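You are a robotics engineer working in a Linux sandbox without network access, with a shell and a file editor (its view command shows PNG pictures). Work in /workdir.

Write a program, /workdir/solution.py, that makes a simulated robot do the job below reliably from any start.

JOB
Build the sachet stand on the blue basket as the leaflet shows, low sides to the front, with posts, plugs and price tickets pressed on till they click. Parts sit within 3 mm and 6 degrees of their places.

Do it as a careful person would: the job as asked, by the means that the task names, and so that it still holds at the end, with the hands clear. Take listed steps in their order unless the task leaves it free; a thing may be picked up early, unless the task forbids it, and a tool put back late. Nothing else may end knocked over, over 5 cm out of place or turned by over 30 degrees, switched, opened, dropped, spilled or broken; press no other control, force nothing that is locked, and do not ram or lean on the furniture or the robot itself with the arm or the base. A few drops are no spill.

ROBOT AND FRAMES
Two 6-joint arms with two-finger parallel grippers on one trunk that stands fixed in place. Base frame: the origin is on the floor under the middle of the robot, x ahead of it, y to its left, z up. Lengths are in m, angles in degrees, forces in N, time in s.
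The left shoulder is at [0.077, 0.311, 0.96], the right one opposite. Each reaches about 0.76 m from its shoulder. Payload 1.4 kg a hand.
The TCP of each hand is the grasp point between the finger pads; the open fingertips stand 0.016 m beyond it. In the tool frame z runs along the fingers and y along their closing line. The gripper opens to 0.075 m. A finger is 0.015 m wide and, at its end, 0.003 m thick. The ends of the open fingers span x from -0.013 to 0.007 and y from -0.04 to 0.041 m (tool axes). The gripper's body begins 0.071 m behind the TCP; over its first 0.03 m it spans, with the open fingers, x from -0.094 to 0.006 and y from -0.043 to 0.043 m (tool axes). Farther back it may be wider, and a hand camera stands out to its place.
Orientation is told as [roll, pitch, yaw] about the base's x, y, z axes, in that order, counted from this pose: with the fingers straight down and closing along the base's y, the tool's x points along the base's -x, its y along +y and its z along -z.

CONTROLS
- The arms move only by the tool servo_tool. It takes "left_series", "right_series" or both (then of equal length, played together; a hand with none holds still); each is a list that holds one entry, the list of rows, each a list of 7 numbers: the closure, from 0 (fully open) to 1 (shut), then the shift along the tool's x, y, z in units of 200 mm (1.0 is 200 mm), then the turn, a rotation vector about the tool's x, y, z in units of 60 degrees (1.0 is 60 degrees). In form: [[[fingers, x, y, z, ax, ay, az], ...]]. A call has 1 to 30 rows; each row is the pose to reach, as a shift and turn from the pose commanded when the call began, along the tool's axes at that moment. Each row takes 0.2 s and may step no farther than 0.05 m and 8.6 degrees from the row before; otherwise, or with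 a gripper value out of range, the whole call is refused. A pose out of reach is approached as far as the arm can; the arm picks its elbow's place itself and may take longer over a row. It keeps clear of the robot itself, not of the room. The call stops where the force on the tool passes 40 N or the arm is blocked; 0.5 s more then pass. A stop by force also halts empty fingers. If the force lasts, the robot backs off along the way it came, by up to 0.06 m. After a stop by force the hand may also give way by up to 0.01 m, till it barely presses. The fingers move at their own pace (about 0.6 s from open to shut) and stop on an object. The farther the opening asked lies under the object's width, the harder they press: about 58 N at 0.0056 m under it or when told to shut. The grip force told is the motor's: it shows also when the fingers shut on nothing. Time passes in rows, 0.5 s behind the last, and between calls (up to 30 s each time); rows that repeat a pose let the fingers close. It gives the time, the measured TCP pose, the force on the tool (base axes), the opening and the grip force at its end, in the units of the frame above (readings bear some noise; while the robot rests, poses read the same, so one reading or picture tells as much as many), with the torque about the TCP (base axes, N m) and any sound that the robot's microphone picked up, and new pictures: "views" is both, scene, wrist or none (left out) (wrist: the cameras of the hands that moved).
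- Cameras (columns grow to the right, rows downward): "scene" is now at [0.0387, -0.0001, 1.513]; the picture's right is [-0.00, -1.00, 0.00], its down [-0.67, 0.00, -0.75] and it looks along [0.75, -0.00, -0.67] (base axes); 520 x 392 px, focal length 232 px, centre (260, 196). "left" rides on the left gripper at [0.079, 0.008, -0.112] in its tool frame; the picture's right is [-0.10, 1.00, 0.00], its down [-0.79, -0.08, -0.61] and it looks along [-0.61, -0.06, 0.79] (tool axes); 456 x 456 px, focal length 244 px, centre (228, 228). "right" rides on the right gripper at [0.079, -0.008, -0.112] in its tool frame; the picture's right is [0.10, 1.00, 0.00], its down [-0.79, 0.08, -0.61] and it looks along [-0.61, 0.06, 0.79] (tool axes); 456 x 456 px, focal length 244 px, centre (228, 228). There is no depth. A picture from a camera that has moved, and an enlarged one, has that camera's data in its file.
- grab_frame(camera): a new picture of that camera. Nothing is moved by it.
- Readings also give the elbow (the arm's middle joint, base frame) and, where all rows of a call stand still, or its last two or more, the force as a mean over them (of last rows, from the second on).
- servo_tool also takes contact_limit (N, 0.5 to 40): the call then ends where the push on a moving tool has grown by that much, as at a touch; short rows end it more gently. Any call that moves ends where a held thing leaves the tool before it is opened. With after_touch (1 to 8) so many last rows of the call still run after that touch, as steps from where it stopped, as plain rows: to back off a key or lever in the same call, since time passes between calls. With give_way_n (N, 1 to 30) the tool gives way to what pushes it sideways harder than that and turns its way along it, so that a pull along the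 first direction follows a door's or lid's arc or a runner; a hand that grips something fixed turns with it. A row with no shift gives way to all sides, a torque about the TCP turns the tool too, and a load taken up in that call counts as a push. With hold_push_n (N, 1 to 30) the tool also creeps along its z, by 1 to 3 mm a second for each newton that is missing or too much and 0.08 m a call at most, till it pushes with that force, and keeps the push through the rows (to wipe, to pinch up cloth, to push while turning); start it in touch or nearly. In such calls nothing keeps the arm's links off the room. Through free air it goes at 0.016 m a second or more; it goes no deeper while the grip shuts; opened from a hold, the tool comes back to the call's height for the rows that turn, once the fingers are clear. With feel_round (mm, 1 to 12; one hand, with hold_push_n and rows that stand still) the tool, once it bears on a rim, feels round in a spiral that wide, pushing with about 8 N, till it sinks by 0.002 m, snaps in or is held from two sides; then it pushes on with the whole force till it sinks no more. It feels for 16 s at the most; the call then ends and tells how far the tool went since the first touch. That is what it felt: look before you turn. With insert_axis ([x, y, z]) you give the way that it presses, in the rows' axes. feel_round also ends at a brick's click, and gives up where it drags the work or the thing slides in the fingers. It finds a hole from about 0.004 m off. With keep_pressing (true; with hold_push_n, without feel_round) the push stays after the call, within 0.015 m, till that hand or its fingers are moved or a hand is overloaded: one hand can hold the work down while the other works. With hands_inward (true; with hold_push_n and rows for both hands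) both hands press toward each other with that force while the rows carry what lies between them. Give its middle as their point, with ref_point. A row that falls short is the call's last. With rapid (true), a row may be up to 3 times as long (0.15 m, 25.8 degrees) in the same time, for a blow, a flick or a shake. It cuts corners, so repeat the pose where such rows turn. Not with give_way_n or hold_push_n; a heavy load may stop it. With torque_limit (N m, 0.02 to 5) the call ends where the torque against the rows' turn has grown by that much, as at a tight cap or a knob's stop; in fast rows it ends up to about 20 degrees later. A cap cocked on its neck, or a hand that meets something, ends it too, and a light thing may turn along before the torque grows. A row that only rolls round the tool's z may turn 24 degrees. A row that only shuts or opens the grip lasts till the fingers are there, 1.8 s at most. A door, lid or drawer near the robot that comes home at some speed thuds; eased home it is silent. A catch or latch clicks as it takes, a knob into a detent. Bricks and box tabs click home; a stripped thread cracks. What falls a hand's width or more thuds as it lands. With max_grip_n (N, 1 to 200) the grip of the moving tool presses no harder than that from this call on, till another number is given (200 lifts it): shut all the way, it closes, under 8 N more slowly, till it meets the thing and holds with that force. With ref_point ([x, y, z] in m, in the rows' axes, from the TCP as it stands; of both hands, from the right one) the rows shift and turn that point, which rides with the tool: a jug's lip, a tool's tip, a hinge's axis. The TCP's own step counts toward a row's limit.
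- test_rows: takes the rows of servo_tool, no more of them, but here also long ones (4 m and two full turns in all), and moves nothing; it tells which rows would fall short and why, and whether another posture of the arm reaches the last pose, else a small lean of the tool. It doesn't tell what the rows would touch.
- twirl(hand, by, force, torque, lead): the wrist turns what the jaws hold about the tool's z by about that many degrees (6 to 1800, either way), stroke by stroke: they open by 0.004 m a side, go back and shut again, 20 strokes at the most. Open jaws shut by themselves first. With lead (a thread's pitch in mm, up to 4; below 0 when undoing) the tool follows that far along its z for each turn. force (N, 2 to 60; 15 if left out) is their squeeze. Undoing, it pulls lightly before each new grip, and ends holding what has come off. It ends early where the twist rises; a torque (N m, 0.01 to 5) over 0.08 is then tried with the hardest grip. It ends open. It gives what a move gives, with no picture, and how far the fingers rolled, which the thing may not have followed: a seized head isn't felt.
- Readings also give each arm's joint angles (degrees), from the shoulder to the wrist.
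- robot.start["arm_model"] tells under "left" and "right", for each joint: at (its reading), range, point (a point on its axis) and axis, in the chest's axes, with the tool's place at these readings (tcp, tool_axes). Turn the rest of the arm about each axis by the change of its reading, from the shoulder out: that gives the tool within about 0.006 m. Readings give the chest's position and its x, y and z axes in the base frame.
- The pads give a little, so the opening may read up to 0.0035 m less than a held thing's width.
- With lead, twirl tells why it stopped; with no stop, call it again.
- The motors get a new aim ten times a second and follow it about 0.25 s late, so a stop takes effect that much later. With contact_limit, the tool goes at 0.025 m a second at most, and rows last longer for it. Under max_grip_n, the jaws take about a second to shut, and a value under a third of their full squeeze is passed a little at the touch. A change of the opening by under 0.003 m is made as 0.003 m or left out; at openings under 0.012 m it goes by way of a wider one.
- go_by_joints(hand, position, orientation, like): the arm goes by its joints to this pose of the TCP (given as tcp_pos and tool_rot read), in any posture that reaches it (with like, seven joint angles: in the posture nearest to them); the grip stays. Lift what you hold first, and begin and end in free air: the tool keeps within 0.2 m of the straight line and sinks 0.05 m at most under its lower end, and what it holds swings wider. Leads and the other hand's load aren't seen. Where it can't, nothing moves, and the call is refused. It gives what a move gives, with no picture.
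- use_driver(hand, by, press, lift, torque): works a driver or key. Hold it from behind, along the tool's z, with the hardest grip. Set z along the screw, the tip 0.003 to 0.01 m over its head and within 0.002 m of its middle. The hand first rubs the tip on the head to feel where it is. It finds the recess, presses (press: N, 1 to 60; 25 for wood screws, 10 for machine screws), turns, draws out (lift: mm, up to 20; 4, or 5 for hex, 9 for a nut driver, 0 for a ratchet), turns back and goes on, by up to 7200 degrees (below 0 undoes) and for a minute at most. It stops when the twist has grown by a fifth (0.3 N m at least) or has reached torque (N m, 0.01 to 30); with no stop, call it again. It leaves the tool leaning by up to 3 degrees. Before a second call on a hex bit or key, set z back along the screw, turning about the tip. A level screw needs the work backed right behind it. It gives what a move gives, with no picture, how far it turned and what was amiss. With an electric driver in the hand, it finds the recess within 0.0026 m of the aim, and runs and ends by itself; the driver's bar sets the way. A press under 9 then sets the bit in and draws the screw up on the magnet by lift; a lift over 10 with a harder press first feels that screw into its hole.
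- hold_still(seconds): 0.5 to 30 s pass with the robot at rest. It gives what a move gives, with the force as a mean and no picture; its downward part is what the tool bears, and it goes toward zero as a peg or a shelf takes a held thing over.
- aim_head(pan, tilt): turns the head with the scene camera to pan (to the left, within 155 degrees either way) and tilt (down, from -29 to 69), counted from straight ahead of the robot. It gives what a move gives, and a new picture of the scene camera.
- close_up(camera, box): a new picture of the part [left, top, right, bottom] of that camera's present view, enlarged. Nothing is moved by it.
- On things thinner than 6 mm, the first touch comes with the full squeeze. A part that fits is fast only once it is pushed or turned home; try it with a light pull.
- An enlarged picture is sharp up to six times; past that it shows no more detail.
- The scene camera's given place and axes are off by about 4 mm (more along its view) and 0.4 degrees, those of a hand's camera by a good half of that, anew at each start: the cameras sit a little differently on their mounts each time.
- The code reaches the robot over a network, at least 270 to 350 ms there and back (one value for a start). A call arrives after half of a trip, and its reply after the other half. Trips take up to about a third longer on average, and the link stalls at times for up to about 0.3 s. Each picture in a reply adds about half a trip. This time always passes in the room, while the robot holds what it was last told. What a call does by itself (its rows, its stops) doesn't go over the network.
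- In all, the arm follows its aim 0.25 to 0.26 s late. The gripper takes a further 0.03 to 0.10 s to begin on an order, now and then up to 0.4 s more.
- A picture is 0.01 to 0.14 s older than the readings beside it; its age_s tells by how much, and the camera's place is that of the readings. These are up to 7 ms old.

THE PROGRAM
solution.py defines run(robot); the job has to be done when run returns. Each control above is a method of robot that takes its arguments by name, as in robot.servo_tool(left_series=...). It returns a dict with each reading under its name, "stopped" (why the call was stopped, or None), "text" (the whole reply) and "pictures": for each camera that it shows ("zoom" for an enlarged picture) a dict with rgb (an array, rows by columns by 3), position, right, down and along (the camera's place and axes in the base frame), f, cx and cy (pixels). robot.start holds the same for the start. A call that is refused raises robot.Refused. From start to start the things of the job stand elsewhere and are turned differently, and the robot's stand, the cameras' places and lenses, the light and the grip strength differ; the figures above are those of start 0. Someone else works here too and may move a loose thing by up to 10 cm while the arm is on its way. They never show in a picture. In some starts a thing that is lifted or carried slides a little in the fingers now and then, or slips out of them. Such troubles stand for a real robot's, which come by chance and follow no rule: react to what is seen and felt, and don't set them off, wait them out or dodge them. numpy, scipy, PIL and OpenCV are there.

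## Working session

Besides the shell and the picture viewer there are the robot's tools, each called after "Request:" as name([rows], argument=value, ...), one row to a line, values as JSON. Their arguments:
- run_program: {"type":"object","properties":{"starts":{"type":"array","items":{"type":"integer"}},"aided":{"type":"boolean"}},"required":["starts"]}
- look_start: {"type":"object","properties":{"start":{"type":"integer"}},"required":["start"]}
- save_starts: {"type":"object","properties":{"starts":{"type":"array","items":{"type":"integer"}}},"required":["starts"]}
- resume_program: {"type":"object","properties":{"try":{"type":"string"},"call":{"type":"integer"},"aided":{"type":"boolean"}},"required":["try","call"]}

Start 0 reads:
time: 0.0
left_tcp_pos: [0.258, 0.4654, 1.0044]
left_tool_rot: [1.1, 0.5, 0.2]
left_force: [0.4, -0.9, -0.5]
left_wrist_torque: [-0.02, 0.0, 0.01]
left_grip_width: 0.075
left_grasp_force: 0.1
left_joint angles: [-33.8, 4.6, 0.0, 94.3, 80.9, 91.2, -33.6]
left_elbow: [0.094, 0.3229, 1.2229]
right_tcp_pos: [0.3145, -0.1104, 0.963]
right_tool_rot: [0.8, -0.3, 0.3]
right_force: [0.0, 0.6, 0.5]
right_wrist_torque: [0.0, -0.03, 0.0]
right_grip_width: 0.075
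right_grasp_force: 0.2
right_joint angles: [32.2, 17.4, 0.0, 88.3, 73.7, 89.5, 31.9]
right_elbow: [0.1441, -0.2469, 1.212]
chest position: [-0.0, 0.0, 0.9601]
chest axes: [[1.0, -0.0004, 0.0], [0.0004, 1.0, 0.0], [0.0, 0.0, 1.0]]
head pan, tilt: [0.0, 41.7]
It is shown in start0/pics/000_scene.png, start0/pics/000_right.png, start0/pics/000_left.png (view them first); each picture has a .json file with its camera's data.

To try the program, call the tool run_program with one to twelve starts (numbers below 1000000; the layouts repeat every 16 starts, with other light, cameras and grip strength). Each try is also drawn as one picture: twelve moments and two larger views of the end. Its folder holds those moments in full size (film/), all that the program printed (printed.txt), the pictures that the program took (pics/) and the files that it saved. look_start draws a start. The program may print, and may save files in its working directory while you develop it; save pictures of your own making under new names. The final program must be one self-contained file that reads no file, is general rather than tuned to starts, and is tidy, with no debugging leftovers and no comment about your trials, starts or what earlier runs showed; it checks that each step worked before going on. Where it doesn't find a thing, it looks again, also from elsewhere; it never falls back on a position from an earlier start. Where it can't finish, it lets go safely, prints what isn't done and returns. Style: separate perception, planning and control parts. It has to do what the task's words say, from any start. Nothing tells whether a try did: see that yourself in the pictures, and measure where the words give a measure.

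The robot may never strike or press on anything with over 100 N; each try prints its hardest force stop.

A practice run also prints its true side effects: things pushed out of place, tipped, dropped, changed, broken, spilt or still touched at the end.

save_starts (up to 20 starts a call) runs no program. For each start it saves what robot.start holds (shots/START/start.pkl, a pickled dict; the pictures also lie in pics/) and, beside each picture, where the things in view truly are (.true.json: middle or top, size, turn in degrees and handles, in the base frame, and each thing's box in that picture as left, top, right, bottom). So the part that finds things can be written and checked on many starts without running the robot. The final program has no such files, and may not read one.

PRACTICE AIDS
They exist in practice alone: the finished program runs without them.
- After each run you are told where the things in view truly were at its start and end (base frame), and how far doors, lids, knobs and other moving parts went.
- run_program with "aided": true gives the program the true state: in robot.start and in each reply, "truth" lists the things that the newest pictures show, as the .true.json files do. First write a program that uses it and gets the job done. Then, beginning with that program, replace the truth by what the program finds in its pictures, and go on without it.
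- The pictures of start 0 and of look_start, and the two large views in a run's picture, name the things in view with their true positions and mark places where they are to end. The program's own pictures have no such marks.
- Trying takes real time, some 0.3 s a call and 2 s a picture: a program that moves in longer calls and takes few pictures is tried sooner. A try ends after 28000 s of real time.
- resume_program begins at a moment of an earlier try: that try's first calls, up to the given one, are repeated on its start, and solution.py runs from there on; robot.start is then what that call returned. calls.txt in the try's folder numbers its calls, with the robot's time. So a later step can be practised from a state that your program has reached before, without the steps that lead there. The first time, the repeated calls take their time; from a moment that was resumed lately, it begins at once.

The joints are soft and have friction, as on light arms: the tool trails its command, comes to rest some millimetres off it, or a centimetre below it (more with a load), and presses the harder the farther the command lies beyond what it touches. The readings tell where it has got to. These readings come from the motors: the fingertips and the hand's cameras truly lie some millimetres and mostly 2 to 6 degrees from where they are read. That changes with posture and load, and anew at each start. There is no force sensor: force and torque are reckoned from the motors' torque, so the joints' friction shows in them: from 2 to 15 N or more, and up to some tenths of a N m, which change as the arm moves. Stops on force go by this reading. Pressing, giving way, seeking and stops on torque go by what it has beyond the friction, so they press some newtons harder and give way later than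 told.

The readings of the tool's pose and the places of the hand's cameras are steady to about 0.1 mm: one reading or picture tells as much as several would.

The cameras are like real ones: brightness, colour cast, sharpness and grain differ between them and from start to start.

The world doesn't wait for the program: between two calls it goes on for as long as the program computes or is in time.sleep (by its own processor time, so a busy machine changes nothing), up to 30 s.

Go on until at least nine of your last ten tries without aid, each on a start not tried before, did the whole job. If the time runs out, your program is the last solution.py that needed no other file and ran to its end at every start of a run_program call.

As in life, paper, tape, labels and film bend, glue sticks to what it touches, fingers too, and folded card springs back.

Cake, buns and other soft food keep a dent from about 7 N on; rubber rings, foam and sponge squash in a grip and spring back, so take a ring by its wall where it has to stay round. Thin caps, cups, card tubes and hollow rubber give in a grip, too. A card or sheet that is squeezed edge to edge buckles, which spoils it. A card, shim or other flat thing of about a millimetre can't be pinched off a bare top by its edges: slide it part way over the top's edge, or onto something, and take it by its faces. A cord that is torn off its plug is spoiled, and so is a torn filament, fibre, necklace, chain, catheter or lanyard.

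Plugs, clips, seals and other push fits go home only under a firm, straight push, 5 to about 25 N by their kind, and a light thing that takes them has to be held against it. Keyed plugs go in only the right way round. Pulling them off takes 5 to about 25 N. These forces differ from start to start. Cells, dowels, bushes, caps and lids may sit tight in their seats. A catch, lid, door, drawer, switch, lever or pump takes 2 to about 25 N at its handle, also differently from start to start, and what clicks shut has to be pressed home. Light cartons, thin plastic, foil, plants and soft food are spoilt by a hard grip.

```bash
cd /workdir; ls -laR . | head -60; cat start0/pics/*.json; nproc; free -g; python3 -c "import cv2, scipy, numpy; print(cv2.__version__, scipy.__version__, numpy.__version__)"
```

```text
.:
total 16
drwxr-xr-x  4 agent agent 4096 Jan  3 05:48 .
drwxr-xr-x 22 root  root  4096 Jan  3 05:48 ..
drwxr-xr-x  2 agent agent 4096 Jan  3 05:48 pics
drwxr-xr-x  3 agent agent 4096 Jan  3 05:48 start0

./pics:
total 8
drwxr-xr-x 2 agent agent 4096 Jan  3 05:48 .
drwxr-xr-x 4 agent agent 4096 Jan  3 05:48 ..

./start0:
total 12
drwxr-xr-x 3 agent agent 4096 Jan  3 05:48 .
drwxr-xr-x 4 agent agent 4096 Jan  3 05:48 ..
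drwxr-xr-x 2 agent agent 4096 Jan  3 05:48 pics

./start0/pics:
total 852
drwxr-xr-x 2 agent agent   4096 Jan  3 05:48 .
drwxr-xr-x 3 agent agent   4096 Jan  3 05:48 ..
-rw-r--r-- 1 agent agent    196 Jan  1  1970 000_left.json
-rw-r--r-- 1 agent agent 291389 Jan  1  1970 000_left.png
-rw-r--r-- 1 agent agent    197 Jan  1  1970 000_right.json
-rw-r--r-- 1 agent agent 296895 Jan  1  1970 000_right.png
-rw-r--r-- 1 agent agent    194 Jan  1  1970 000_scene.json
-rw-r--r-- 1 agent agent 255715 Jan  1  1970 000_scene.png
{"position": [0.1793, 0.472, 1.1177], "right": [0.0963, 0.9953, 0.0172], "down": [0.7927, -0.087, 0.6034], "along": [0.602, -0.0444, -0.7972], "f": 244.1, "cx": 228.0, "cy": 228.0, "age_s": 0.035}{"position": [0.2342, -0.1198, 1.0737], "right": [-0.1003, 0.9949, 0.0122], "down": [0.7837, 0.0714, 0.617], "along": [0.613, 0.0715, -0.7868], "f": 244.1, "cx": 228.0, "cy": 228.0, "age_s": 0.046}{"position": [0.0387, -0.0001, 1.513], "right": [-0.0012, -1.0, 0.0], "down": [-0.665, 0.0008, -0.7468], "along": [0.7468, -0.0009, -0.665], "f": 232.4, "cx": 260.0, "cy": 196.0, "age_s": 0.034}2
               total        used        free      shared  buff/cache   available
Mem:               3           0           3           0           0           3
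Swap:              0           0           0
4.12.0 1.16.1 2.3.5
```

View /workdir/start0/pics/000_scene.png

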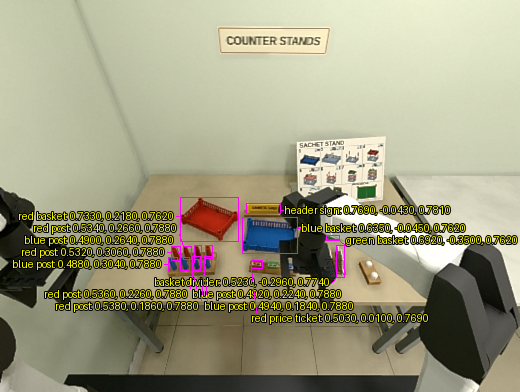

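View /workdir/start0/pics/000_right.png

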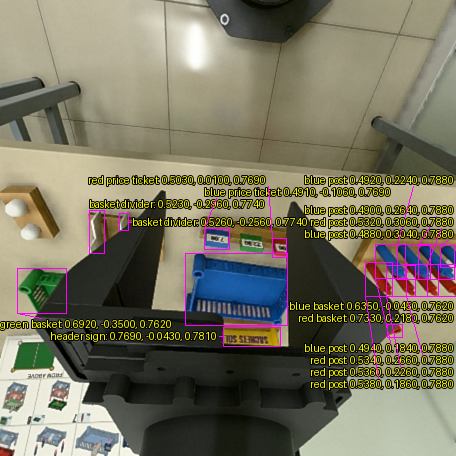

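View /workdir/start0/pics/000_left.png

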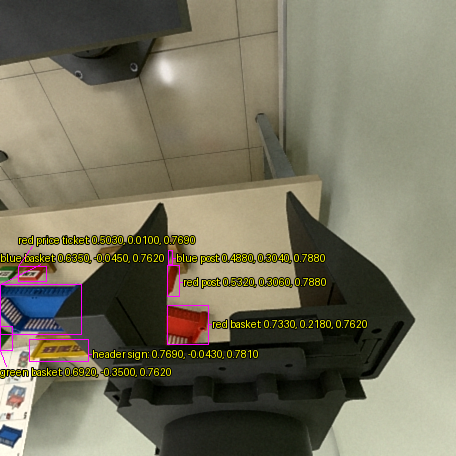

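Request:
save_starts(starts=[0,1,2,3,4,5,6,7,8,9,10,11,12,13,14,15])

```text
shots/0: start.pkl, pics/000_scene.true.json, pics/000_right.true.json, pics/000_left.true.json
shots/1: start.pkl, pics/000_scene.true.json, pics/000_right.true.json, pics/000_left.true.json
shots/2: start.pkl, pics/000_scene.true.json, pics/000_right.true.json, pics/000_left.true.json
shots/3: start.pkl, pics/000_scene.true.json, pics/000_right.true.json, pics/000_left.true.json
shots/4: start.pkl, pics/000_scene.true.json, pics/000_right.true.json, pics/000_left.true.json
shots/5: start.pkl, pics/000_scene.true.json, pics/000_right.true.json, pics/000_left.true.json
shots/6: start.pkl, pics/000_scene.true.json, pics/000_right.true.json, pics/000_left.true.json
shots/7: start.pkl, pics/000_scene.true.json, pics/000_right.true.json, pics/000_left.true.json
shots/8: start.pkl, pics/000_scene.true.json, pics/000_right.true.json, pics/000_left.true.json
shots/9: start.pkl, pics/000_scene.true.json, pics/000_right.true.json, pics/000_left.true.json
shots/10: start.pkl, pics/000_scene.true.json, pics/000_right.true.json, pics/000_left.true.json
shots/11: start.pkl, pics/000_scene.true.json, pics/000_right.true.json, pics/000_left.true.json
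shots/12: start.pkl, pics/000_scene.true.json, pics/000_right.true.json, pics/000_left.true.json
shots/13: start.pkl, pics/000_scene.true.json, pics/000_right.true.json, pics/000_left.true.json
shots/14: start.pkl, pics/000_scene.true.json, pics/000_right.true.json, pics/000_left.true.json
shots/15: start.pkl, pics/000_scene.true.json, pics/000_right.true.json, pics/000_left.true.json
```

Request:
look_start(start=1)

```text
time: 0.0
left_tcp_pos: [0.2598, 0.4752, 1.0053]
left_tool_rot: [1.2, -0.2, -0.1]
left_force: [0.0, 0.2, -0.4]
left_wrist_torque: [0.0, -0.02, -0.02]
left_grip_width: 0.075
left_grasp_force: 0.0
left_joint angles: [-35.2, 5.5, 0.0, 93.0, 80.6, 90.9, -35.3]
left_elbow: [0.097, 0.3261, 1.2231]
right_tcp_pos: [0.3045, -0.1377, 0.9943]
right_tool_rot: [0.7, -0.2, 0.0]
right_force: [0.1, 0.0, -0.5]
right_wrist_torque: [0.02, 0.01, 0.0]
right_grip_width: 0.075
right_grasp_force: 0.0
right_joint angles: [29.1, 12.5, 0.0, 87.3, 79.6, 89.5, 29.1]
right_elbow: [0.1271, -0.262, 1.218]
chest position: [0.0002, -0.0001, 0.9599]
chest axes: [[1.0, -0.0004, 0.0], [0.0004, 1.0, 0.0], [0.0, 0.0, 1.0]]
head pan, tilt: [-15.6, 62.2]
pictures: runs/002_start1/pics/000_scene.png, runs/002_start1/pics/000_right.png, runs/002_start1/pics/000_left.png
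```

```bash
cd /workdir; cat shots/0/pics/000_scene.true.json; echo; python3 -c "
import pickle
d=pickle.load(open('shots/0/start.pkl','rb'))
for k,v in d.items():
    if k!='pictures': print(k,':',v)
print({k:{a:(b if a!='rgb' else b.shape) for a,b in v.items()} for k,v in d['pictures'].items()})
"; ls shots/0/pics
```

```text
{"time_s": 0.0, "things": [{"name": "blue basket", "centre": [0.635, -0.045, 0.762], "size": [0.212, 0.142, 0.044], "yaw": -97.0, "tilt": 0, "foot_top_z": [0.74, 0.784], "box": [242, 217, 297, 253]}, {"name": "red basket", "centre": [0.733, 0.218, 0.762], "size": [0.212, 0.142, 0.044], "yaw": -117.0, "tilt": 0, "foot_top_z": [0.74, 0.784], "box": [180, 197, 238, 241]}, {"name": "basket divider", "centre": [0.526, -0.256, 0.774], "size": [0.003, 0.115, 0.052], "yaw": -94.0, "tilt": 0, "foot_top_z": [0.748, 0.8]}, {"name": "green basket", "centre": [0.692, -0.35, 0.762], "size": [0.212, 0.142, 0.044], "yaw": -92.0, "tilt": 0, "foot_top_z": [0.74, 0.784], "box": [326, 235, 339, 240]}, {"name": "basket divider", "centre": [0.523, -0.296, 0.774], "size": [0.003, 0.115, 0.052], "yaw": -94.0, "tilt": 0, "foot_top_z": [0.748, 0.8], "box": [336, 245, 344, 277]}, {"name": "header sign", "centre": [0.769, -0.043, 0.781], "size": [0.206, 0.016, 0.066], "yaw": -90.0, "tilt": 0, "foot_top_z": [0.748, 0.814], "box": [246, 203, 280, 213]}, {"name": "blue price ticket", "centre": [0.491, -0.106, 0.769], "size": [0.038, 0.01, 0.034], "yaw": -96.0, "tilt": 0, "foot_top_z": [0.752, 0.786]}, {"name": "blue post", "centre": [0.488, 0.304, 0.788], "size": [0.018, 0.018, 0.081], "yaw": -87.0, "tilt": 0, "foot_top_z": [0.748, 0.829], "box": [168, 257, 177, 271]}, {"name": "blue post", "centre": [0.49, 0.264, 0.788], "size": [0.018, 0.018, 0.081], "yaw": -87.0, "tilt": 0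, "foot_top_z": [0.748, 0.829], "box": [180, 257, 189, 270]}, {"name": "blue post", "centre": [0.492, 0.224, 0.788], "size": [0.018, 0.018, 0.081], "yaw": -87.0, "tilt": 0, "foot_top_z": [0.748, 0.829], "box": [192, 256, 200, 270]}, {"name": "blue post", "centre": [0.494, 0.184, 0.788], "size": [0.018, 0.018, 0.081], "yaw": -87.0, "tilt": 0, "foot_top_z": [0.748, 0.829], "box": [204, 256, 211, 269]}, {"name": "red price ticket", "centre": [0.503, 0.01, 0.769], "size": [0.038, 0.01, 0.034], "yaw": -96.0, "tilt": 0, "foot_top_z": [0.752, 0.786], "box": [251, 260, 262, 268]}, {"name": "red post", "centre": [0.532, 0.306, 0.788], "size": [0.018, 0.018, 0.081], "yaw": -87.0, "tilt": 0, "foot_top_z": [0.748, 0.829], "box": [171, 246, 180, 260]}, {"name": "red post", "centre": [0.534, 0.266, 0.788], "size": [0.018, 0.018, 0.081], "yaw": -87.0, "tilt": 0, "foot_top_z": [0.748, 0.829], "box": [183, 246, 191, 259]}, {"name": "red post", "centre": [0.536, 0.226, 0.788], "size": [0.018, 0.018, 0.081], "yaw": -87.0, "tilt": 0, "foot_top_z": [0.748, 0.829], "box": [194, 245, 201, 259]}, {"name": "red post", "centre": [0.538, 0.186, 0.788], "size": [0.018, 0.018, 0.081], "yaw": -87.0, "tilt": 0, "foot_top_z": [0.748, 0.829], "box": [205, 245, 212, 258]}]}
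stopped : None
text : time: 0.0
left_tcp_pos: [0.258, 0.4654, 1.0044]
left_tool_rot: [1.1, 0.5, 0.2]
left_force: [0.4, -0.9, -0.5]
left_wrist_torque: [-0.02, 0.0, 0.01]
left_grip_width: 0.075
left_grasp_force: 0.1
left_joint angles: [-33.8, 4.6, 0.0, 94.3, 80.9, 91.2, -33.6]
left_elbow: [0.094, 0.3229, 1.2229]
right_tcp_pos: [0.3145, -0.1104, 0.963]
right_tool_rot: [0.8, -0.3, 0.3]
right_force: [0.0, 0.6, 0.5]
right_wrist_torque: [0.0, -0.03, 0.0]
right_grip_width: 0.075
right_grasp_force: 0.2
right_joint angles: [32.2, 17.4, 0.0, 88.3, 73.7, 89.5, 31.9]
right_elbow: [0.1441, -0.2469, 1.212]
chest position: [-0.0, 0.0, 0.9601]
chest axes: [[1.0, -0.0004, 0.0], [0.0004, 1.0, 0.0], [0.0, 0.0, 1.0]]
head pan, tilt: [0.0, 41.7]
time : 0.0
left_tcp_pos : [0.258, 0.4654, 1.0044]
left_tool_rot : [1.1, 0.5, 0.2]
left_force : [0.4, -0.9, -0.5]
left_wrist_torque : [-0.02, 0.0, 0.01]
left_grip_width : 0.075
left_grasp_force : 0.1
left_joint angles : [-33.8, 4.6, 0.0, 94.3, 80.9, 91.2, -33.6]
left_elbow : [0.094, 0.3229, 1.2229]
right_tcp_pos : [0.3145, -0.1104, 0.963]
right_tool_rot : [0.8, -0.3, 0.3]
right_force : [0.0, 0.6, 0.5]
right_wrist_torque : [0.0, -0.03, 0.0]
right_grip_width : 0.075
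right_grasp_force : 0.2
right_joint angles : [32.2, 17.4, 0.0, 88.3, 73.7, 89.5, 31.9]
right_elbow : [0.1441, -0.2469, 1.212]
chest position : [-0.0, 0.0, 0.9601]
chest axes : [[1.0, -0.0004, 0.0], [0.0004, 1.0, 0.0], [0.0, 0.0, 1.0]]
head pan, tilt : [0.0, 41.7]
arm_model : {'left': {'at': [-33.78, 4.62, 0.0, 94.32, 80.91, 91.17, -33.59], 'range': [[-148.0, 173.0], [-88.0, 118.0], [0.0, 0.0], [2.0, 175.0], [-88.0, 88.0], [2.0, 178.0], [-118.0, 118.0]], 'point': [[0.06, 0.3, -0.0409], [0.0766, 0.3111, 0.0], [0.0766, 0.3111, 0.0], [0.0943, 0.3229, 0.2631], [0.3032, 0.4627, 0.2843], [0.3362, 0.4847, 0.2104], [0.303, 0.4634, 0.175]], 'axis': [[0.0, 0.0, -1.0], [-0.556, 0.8312, 0.0], [0.0, 0.0, 0.0], [-0.556, 0.8312, 0.0], [-0.556, 0.8312, 0.0], [0.8312, 0.556, 0.0025], [0.0093, -0.0184, 0.9998]], 'slides': [False, False, False, False, False, False, False], 'tcp': [0.2578, 0.4657, 0.0445], 'tool_axes': [[-1.0, -0.0034, 0.0092], [-0.0032, 0.9998, 0.0184], [-0.0093, 0.0184, -0.9998]]}, 'right': {'at': [32.22, 17.42, 0.0, 88.28, 73.66, 89.5, 31.94], 'range': [[-148.0, 173.0], [-88.0, 118.0], [0.0, 0.0], [2.0, 175.0], [-88.0, 88.0], [2.0, 178.0], [-118.0, 118.0]], 'point': [[0.06, -0.3, -0.0409], [0.0769, -0.2893, 0.0], [0.0769, -0.2893, 0.0], [0.1438, -0.2472, 0.2519], [0.357, -0.1128, 0.2434], [0.3912, -0.0913, 0.1698], [0.3579, -0.1119, 0.1341]], 'axis': [[0.0, 0.0, 1.0], [-0.5332, 0.846, 0.0], [0.0, 0.0, 0.0], [-0.5332, 0.846, 0.0], [-0.5332, 0.846, 0.0], [-0.846, -0.5331, -0.0111], [0.0047, 0.0134, -0.9999]], 'slides': [False, False, False, False, False, False, False], 'tcp': [0.3145, -0.1104, 0.0029], 'tool_axes': [[-1.0, -0.0048, -0.0048], [-0.0049, 0.9999, 0.0133], [0.0047, 0.0134, -0.9999]]}}
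{'scene': {'position': array([ 3.870e-02, -1.000e-04,  1.513e+00]), 'right': array([-0.0012, -1.    ,  0.    ]), 'down': array([-0.665 ,  0.0008, -0.7468]), 'along': array([ 0.7468, -0.0009, -0.665 ]), 'f': 232.4, 'cx': 260.0, 'cy': 196.0, 'age_s': 0.034, 'rgb': (392, 520, 3)}, 'right': {'position': array([ 0.2342, -0.1198,  1.0737]), 'right': array([-0.1003,  0.9949,  0.0122]), 'down': array([0.7837, 0.0714, 0.617 ]), 'along': array([ 0.613 ,  0.0715, -0.7868]), 'f': 244.1, 'cx': 228.0, 'cy': 228.0, 'age_s': 0.046, 'rgb': (456, 456, 3)}, 'left': {'position': array([0.1793, 0.472 , 1.1177]), 'right': array([0.0963, 0.9953, 0.0172]), 'down': array([ 0.7927, -0.087 ,  0.6034]), 'along': array([ 0.602 , -0.0444, -0.7972]), 'f': 244.1, 'cx': 228.0, 'cy': 228.0, 'age_s': 0.035, 'rgb': (456, 456, 3)}}
000_left.json
000_left.png
000_left.true.json
000_right.json
000_right.png
000_right.true.json
000_scene.json
000_scene.png
000_scene.true.json
```

```bash
cd /workdir; python3 -c "
import cv2,numpy as np
ims=[cv2.imread(f'shots/{i}/pics/000_scene.png') for i in range(16)]
g=np.vstack([np.hstack(ims[r*4:r*4+4]) for r in range(4)])
cv2.imwrite('pics/all_scene.png',g)
"
```

```text
(no output)
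```

View /workdir/pics/all_scene.png

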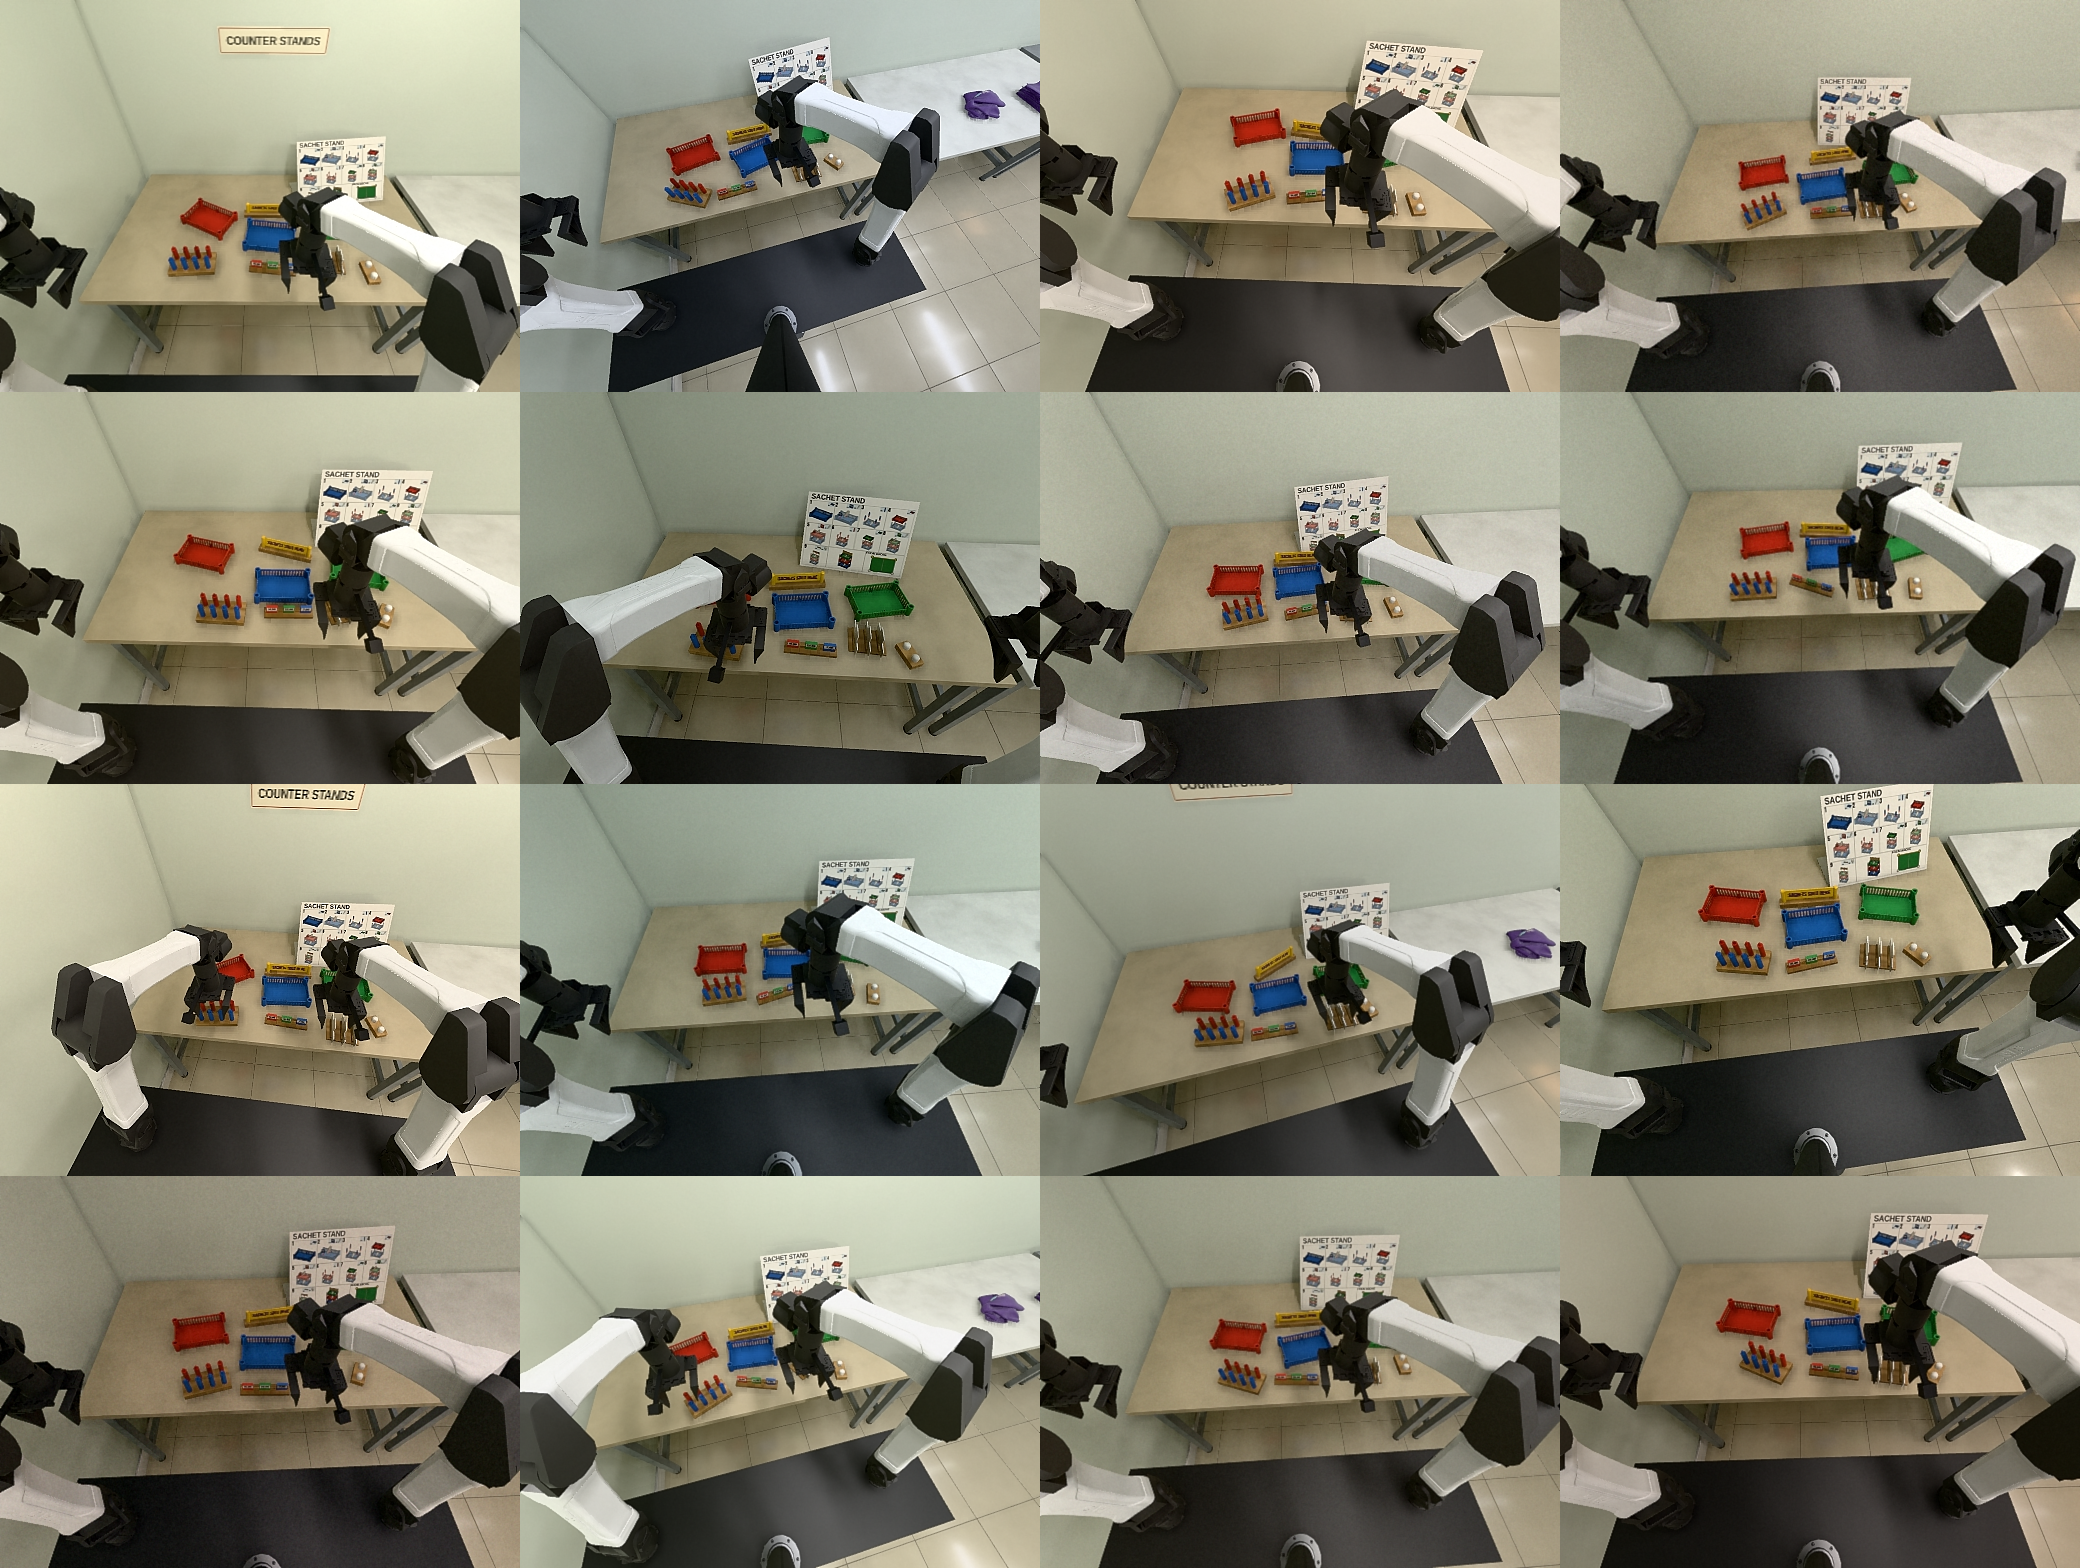

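```bash
cd /workdir; cat > solution.py <<'E'
import numpy as np, json
def run(robot):
    r=robot.aim_head(pan=-15,tilt=35)
    print(r['text'])
    for t in r['truth'] if isinstance(r['truth'],list) else [r['truth']]: print(t)
    p=r['pictures']['scene']
    def proj(X):
        d=np.array(X)-p['position']
        return p['cx']+p['f']*d@p['right']/(d@p['along']),p['cy']+p['f']*d@p['down']/(d@p['along'])
    for bx in ([190,110,330,250],[200,130,280,190],[250,130,330,190],[200,175,280,235],[250,175,330,235]):
        z=robot.close_up(camera='scene',box=bx)
        print(z['text'], {k:(v if k!='rgb' else v.shape) for k,v in z['pictures']['zoom'].items()})
    r=robot.aim_head(pan=-5,tilt=52)
    p=r['pictures']['scene']
    for bx in ([130,120,390,280],[160,140,250,210],[215,150,305,220],[280,140,370,210],[160,200,250,270],[215,200,305,270],[290,200,380,270]):
        z=robot.close_up(camera='scene',box=bx)
E
```

```text
(no output)
```

Request:
run_program(starts=[11], aided=true)

```text
start 11: the program ran to its end; ended at 9 s after 14 calls; force stops 0; side effects: none; picture: runs/003_start11/film.png
truly, at the start (base frame, m): blue basket middle [0.609, -0.071, 0.762], turned -87.0 degrees; basket divider middle [0.476, -0.232, 0.774], turned -104.0 degrees; red basket middle [0.736, 0.209, 0.762], turned -104.0 degrees; basket divider middle [0.466, -0.27, 0.774], turned -104.0 degrees; green basket middle [0.678, -0.356, 0.762], turned -104.0 degrees; basket divider middle [0.457, -0.309, 0.774], turned -104.0 degrees; header sign middle [0.736, -0.07, 0.781], turned -91.0 degrees; blue price ticket middle [0.474, -0.104, 0.769], turned -83.0 degrees; blue post middle [0.488, 0.234, 0.788], turned -102.0 degrees; blue post middle [0.48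, 0.195, 0.788], turned -102.0 degrees; blue post middle [0.472, 0.156, 0.788], turned -102.0 degrees; blue post middle [0.464, 0.117, 0.788], turned -102.0 degrees; red price ticket middle [0.459, 0.011, 0.769], turned -83.0 degrees; red post middle [0.531, 0.225, 0.788], turned -102.0 degrees; red post middle [0.523, 0.186, 0.788], turned -102.0 degrees; red post middle [0.515, 0.147, 0.788], turned -102.0 degrees
truly, at the end (base frame, m): blue basket middle [0.609, -0.071, 0.762], turned -87.0 degrees; basket divider middle [0.476, -0.232, 0.774], turned -104.0 degrees; red basket middle [0.736, 0.209, 0.762], turned -104.0 degrees; basket divider middle [0.466, -0.27, 0.774], turned -104.0 degrees; green basket middle [0.678, -0.356, 0.762], turned -104.0 degrees; basket divider middle [0.457, -0.309, 0.774], turned -104.0 degrees; header sign middle [0.736, -0.07, 0.781], turned -91.0 degrees; blue price ticket middle [0.474, -0.104, 0.769], turned -83.0 degrees; blue post middle [0.488, 0.234, 0.788], turned -102.0 degrees; blue post middle [0.48, 0.195, 0.788], turned -102.0 degrees; blue post middle [0.472, 0.156, 0.788], turned -102.0 degrees; blue post middle [0.464, 0.117, 0.788], turned -102.0 degrees; red price ticket middle [0.459, 0.011, 0.769], turned -83.0 degrees; red post middle [0.531, 0.225, 0.788], turned -102.0 degrees; red post middle [0.523, 0.186, 0.788], turned -102.0 degrees; red post middle [0.515, 0.147, 0.788], turned -102.0 degrees
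'centre': [0.48, 0.195, 0.788], 'size': [0.018, 0.018, 0.081], 'yaw': -102.0, 'tilt': 0, 'foot_top_z': [0.748, 0.829]}
{'name': 'blue post', 'centre': [0.472, 0.156, 0.788], 'size': [0.018, 0.018, 0.081], 'yaw': -102.0, 'tilt': 0, 'foot_top_z': [0.748, 0.829]}
{'name': 'blue post', 'centre': [0.464, 0.117, 0.788], 'size': [0.018, 0.018, 0.081], 'yaw': -102.0, 'tilt': 0, 'foot_top_z': [0.748, 0.829]}
{'name': 'red price ticket', 'centre': [0.459, 0.011, 0.769], 'size': [0.038, 0.01, 0.034], 'yaw': -83.0, 'tilt': 0, 'foot_top_z': [0.752, 0.786]}
{'name': 'red post', 'centre': [0.531, 0.225, 0.788], 'size': [0.018, 0.018, 0.081], 'yaw': -102.0, 'tilt': 0, 'foot_top_z': [0.748, 0.829]}
{'name': 'red post', 'centre': [0.523, 0.186, 0.788], 'size': [0.018, 0.018, 0.081], 'yaw': -102.0, 'tilt': 0, 'foot_top_z': [0.748, 0.829]}
{'name': 'red post', 'centre': [0.515, 0.147, 0.788], 'size': [0.018, 0.018, 0.081], 'yaw': -102.0, 'tilt': 0, 'foot_top_z': [0.748, 0.829]}
2.80 times; it has an f, cx and cy of its own {'position': array([ 0.04  , -0.023 ,  1.5231]), 'right': array([-0.2587, -0.966 ,  0.    ]), 'down': array([-0.5551,  0.1487, -0.8184]), 'along': array([ 0.7905, -0.2117, -0.5746]), 'f': 727.8, 'cx': 260.0, 'cy': 240.8, 'age_s': 0.039, 'rgb': (392, 520, 3)}
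6.50 times; it has an f, cx and cy of its own {'position': array([ 0.04  , -0.023 ,  1.5231]), 'right': array([-0.2587, -0.966 ,  0.    ]), 'down': array([-0.5551,  0.1487, -0.8184]), 'along': array([ 0.7905, -0.2117, -0.5746]), 'f': 1689.4, 'cx': 390.0, 'cy': 430.0, 'age_s': 0.029, 'rgb': (392, 520, 3)}
6.50 times; it has an f, cx and cy of its own {'position': array([ 0.04  , -0.023 ,  1.5231]), 'right': array([-0.2587, -0.966 ,  0.    ]), 'down': array([-0.5551,  0.1487, -0.8184]), 'along': array([ 0.7905, -0.2117, -0.5746]), 'f': 1689.4, 'cx': 65.0, 'cy': 430.0, 'age_s': 0.052, 'rgb': (392, 520, 3)}
6.50 times; it has an f, cx and cy of its own {'position': array([ 0.04  , -0.023 ,  1.5231]), 'right': array([-0.2587, -0.966 ,  0.    ]), 'down': array([-0.5551,  0.1487, -0.8184]), 'along': array([ 0.7905, -0.2117, -0.5746]), 'f': 1689.4, 'cx': 390.0, 'cy': 137.5, 'age_s': 0.038, 'rgb': (392, 520, 3)}
6.50 times; it has an f, cx and cy of its own {'position': array([ 0.04  , -0.023 ,  1.5231]), 'right': array([-0.2587, -0.966 ,  0.    ]), 'down': array([-0.5551,  0.1487, -0.8184]), 'along': array([ 0.7905, -0.2117, -0.5746]), 'f': 1689.4, 'cx': 65.0, 'cy': 137.5, 'age_s': 0.034, 'rgb': (392, 520, 3)}
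```

```bash
cd /workdir; ls runs/003_start11 runs/003_start11/*; cat runs/003_start11/calls.txt; cat > mont.py <<'E'
import sys,cv2,numpy as np
def mont(files,out,cols=2,scale=1.0):
    ims=[cv2.imread(f) for f in files]
    h=max(i.shape[0] for i in ims); w=max(i.shape[1] for i in ims)
    P=[]
    for f,i in zip(files,ims):
        c=np.zeros((h,w,3),np.uint8); c[:i.shape[0],:i.shape[1]]=i
        if scale!=1: c=cv2.resize(c,None,fx=scale,fy=scale,interpolation=cv2.INTER_CUBIC if scale>1 else cv2.INTER_AREA)
        cv2.putText(c,f.split('/')[-1][:-4],(3,12),0,0.4,(255,0,255),1)
        P.append(c)
    while len(P)%cols: P.append(np.zeros_like(P[0]))
    cv2.imwrite(out,np.vstack([np.hstack(P[r:r+cols]) for r in range(0,len(P),cols)]))
if __name__=='__main__':
    mont(sys.argv[4:],sys.argv[1],int(sys.argv[2]),float(sys.argv[3]))
E
python3 mont.py pics/m.png 3 1.2 $(ls runs/003_start11/pics/*zoom*.png | head -5);  python3 mont.py pics/m2.png 3 1.2 $(ls runs/003_start11/pics/*zoom*.png | tail -6)
```

```text
runs/003_start11/calls.txt
runs/003_start11/film.png
runs/003_start11/printed.txt
runs/003_start11/solution.py

runs/003_start11:
calls.txt
film
film.png
pics
printed.txt
solution.py

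runs/003_start11/film:
00_0s.png
01_0s.png
02_1s.png
03_1s.png
04_1s.png
05_1s.png
06_6s.png
07_6s.png
08_6s.png
09_6s.png
10_9s.png
11_9s.png

runs/003_start11/pics:
000_left.json
000_left.png
000_right.json
000_right.png
000_scene.json
000_scene.png
001_scene.json
001_scene.png
002_zoom.json
002_zoom.png
003_zoom.json
003_zoom.png
004_zoom.json
004_zoom.png
005_zoom.json
005_zoom.png
006_zoom.json
006_zoom.png
007_scene.json
007_scene.png
008_zoom.json
008_zoom.png
009_zoom.json
009_zoom.png
010_zoom.json
010_zoom.png
011_zoom.json
011_zoom.png
012_zoom.json
012_zoom.png
013_zoom.json
013_zoom.png
014_zoom.json
014_zoom.png
1 1.5 s aim_head
2 1.9 s close_up
3 2.4 s close_up
4 2.9 s close_up
5 3.5 s close_up
6 3.9 s close_up
7 5.6 s aim_head
8 6.2 s close_up
9 6.6 s close_up
10 7.2 s close_up
11 7.7 s close_up
12 8.1 s close_up
13 8.6 s close_up
14 9.1 s close_up
```

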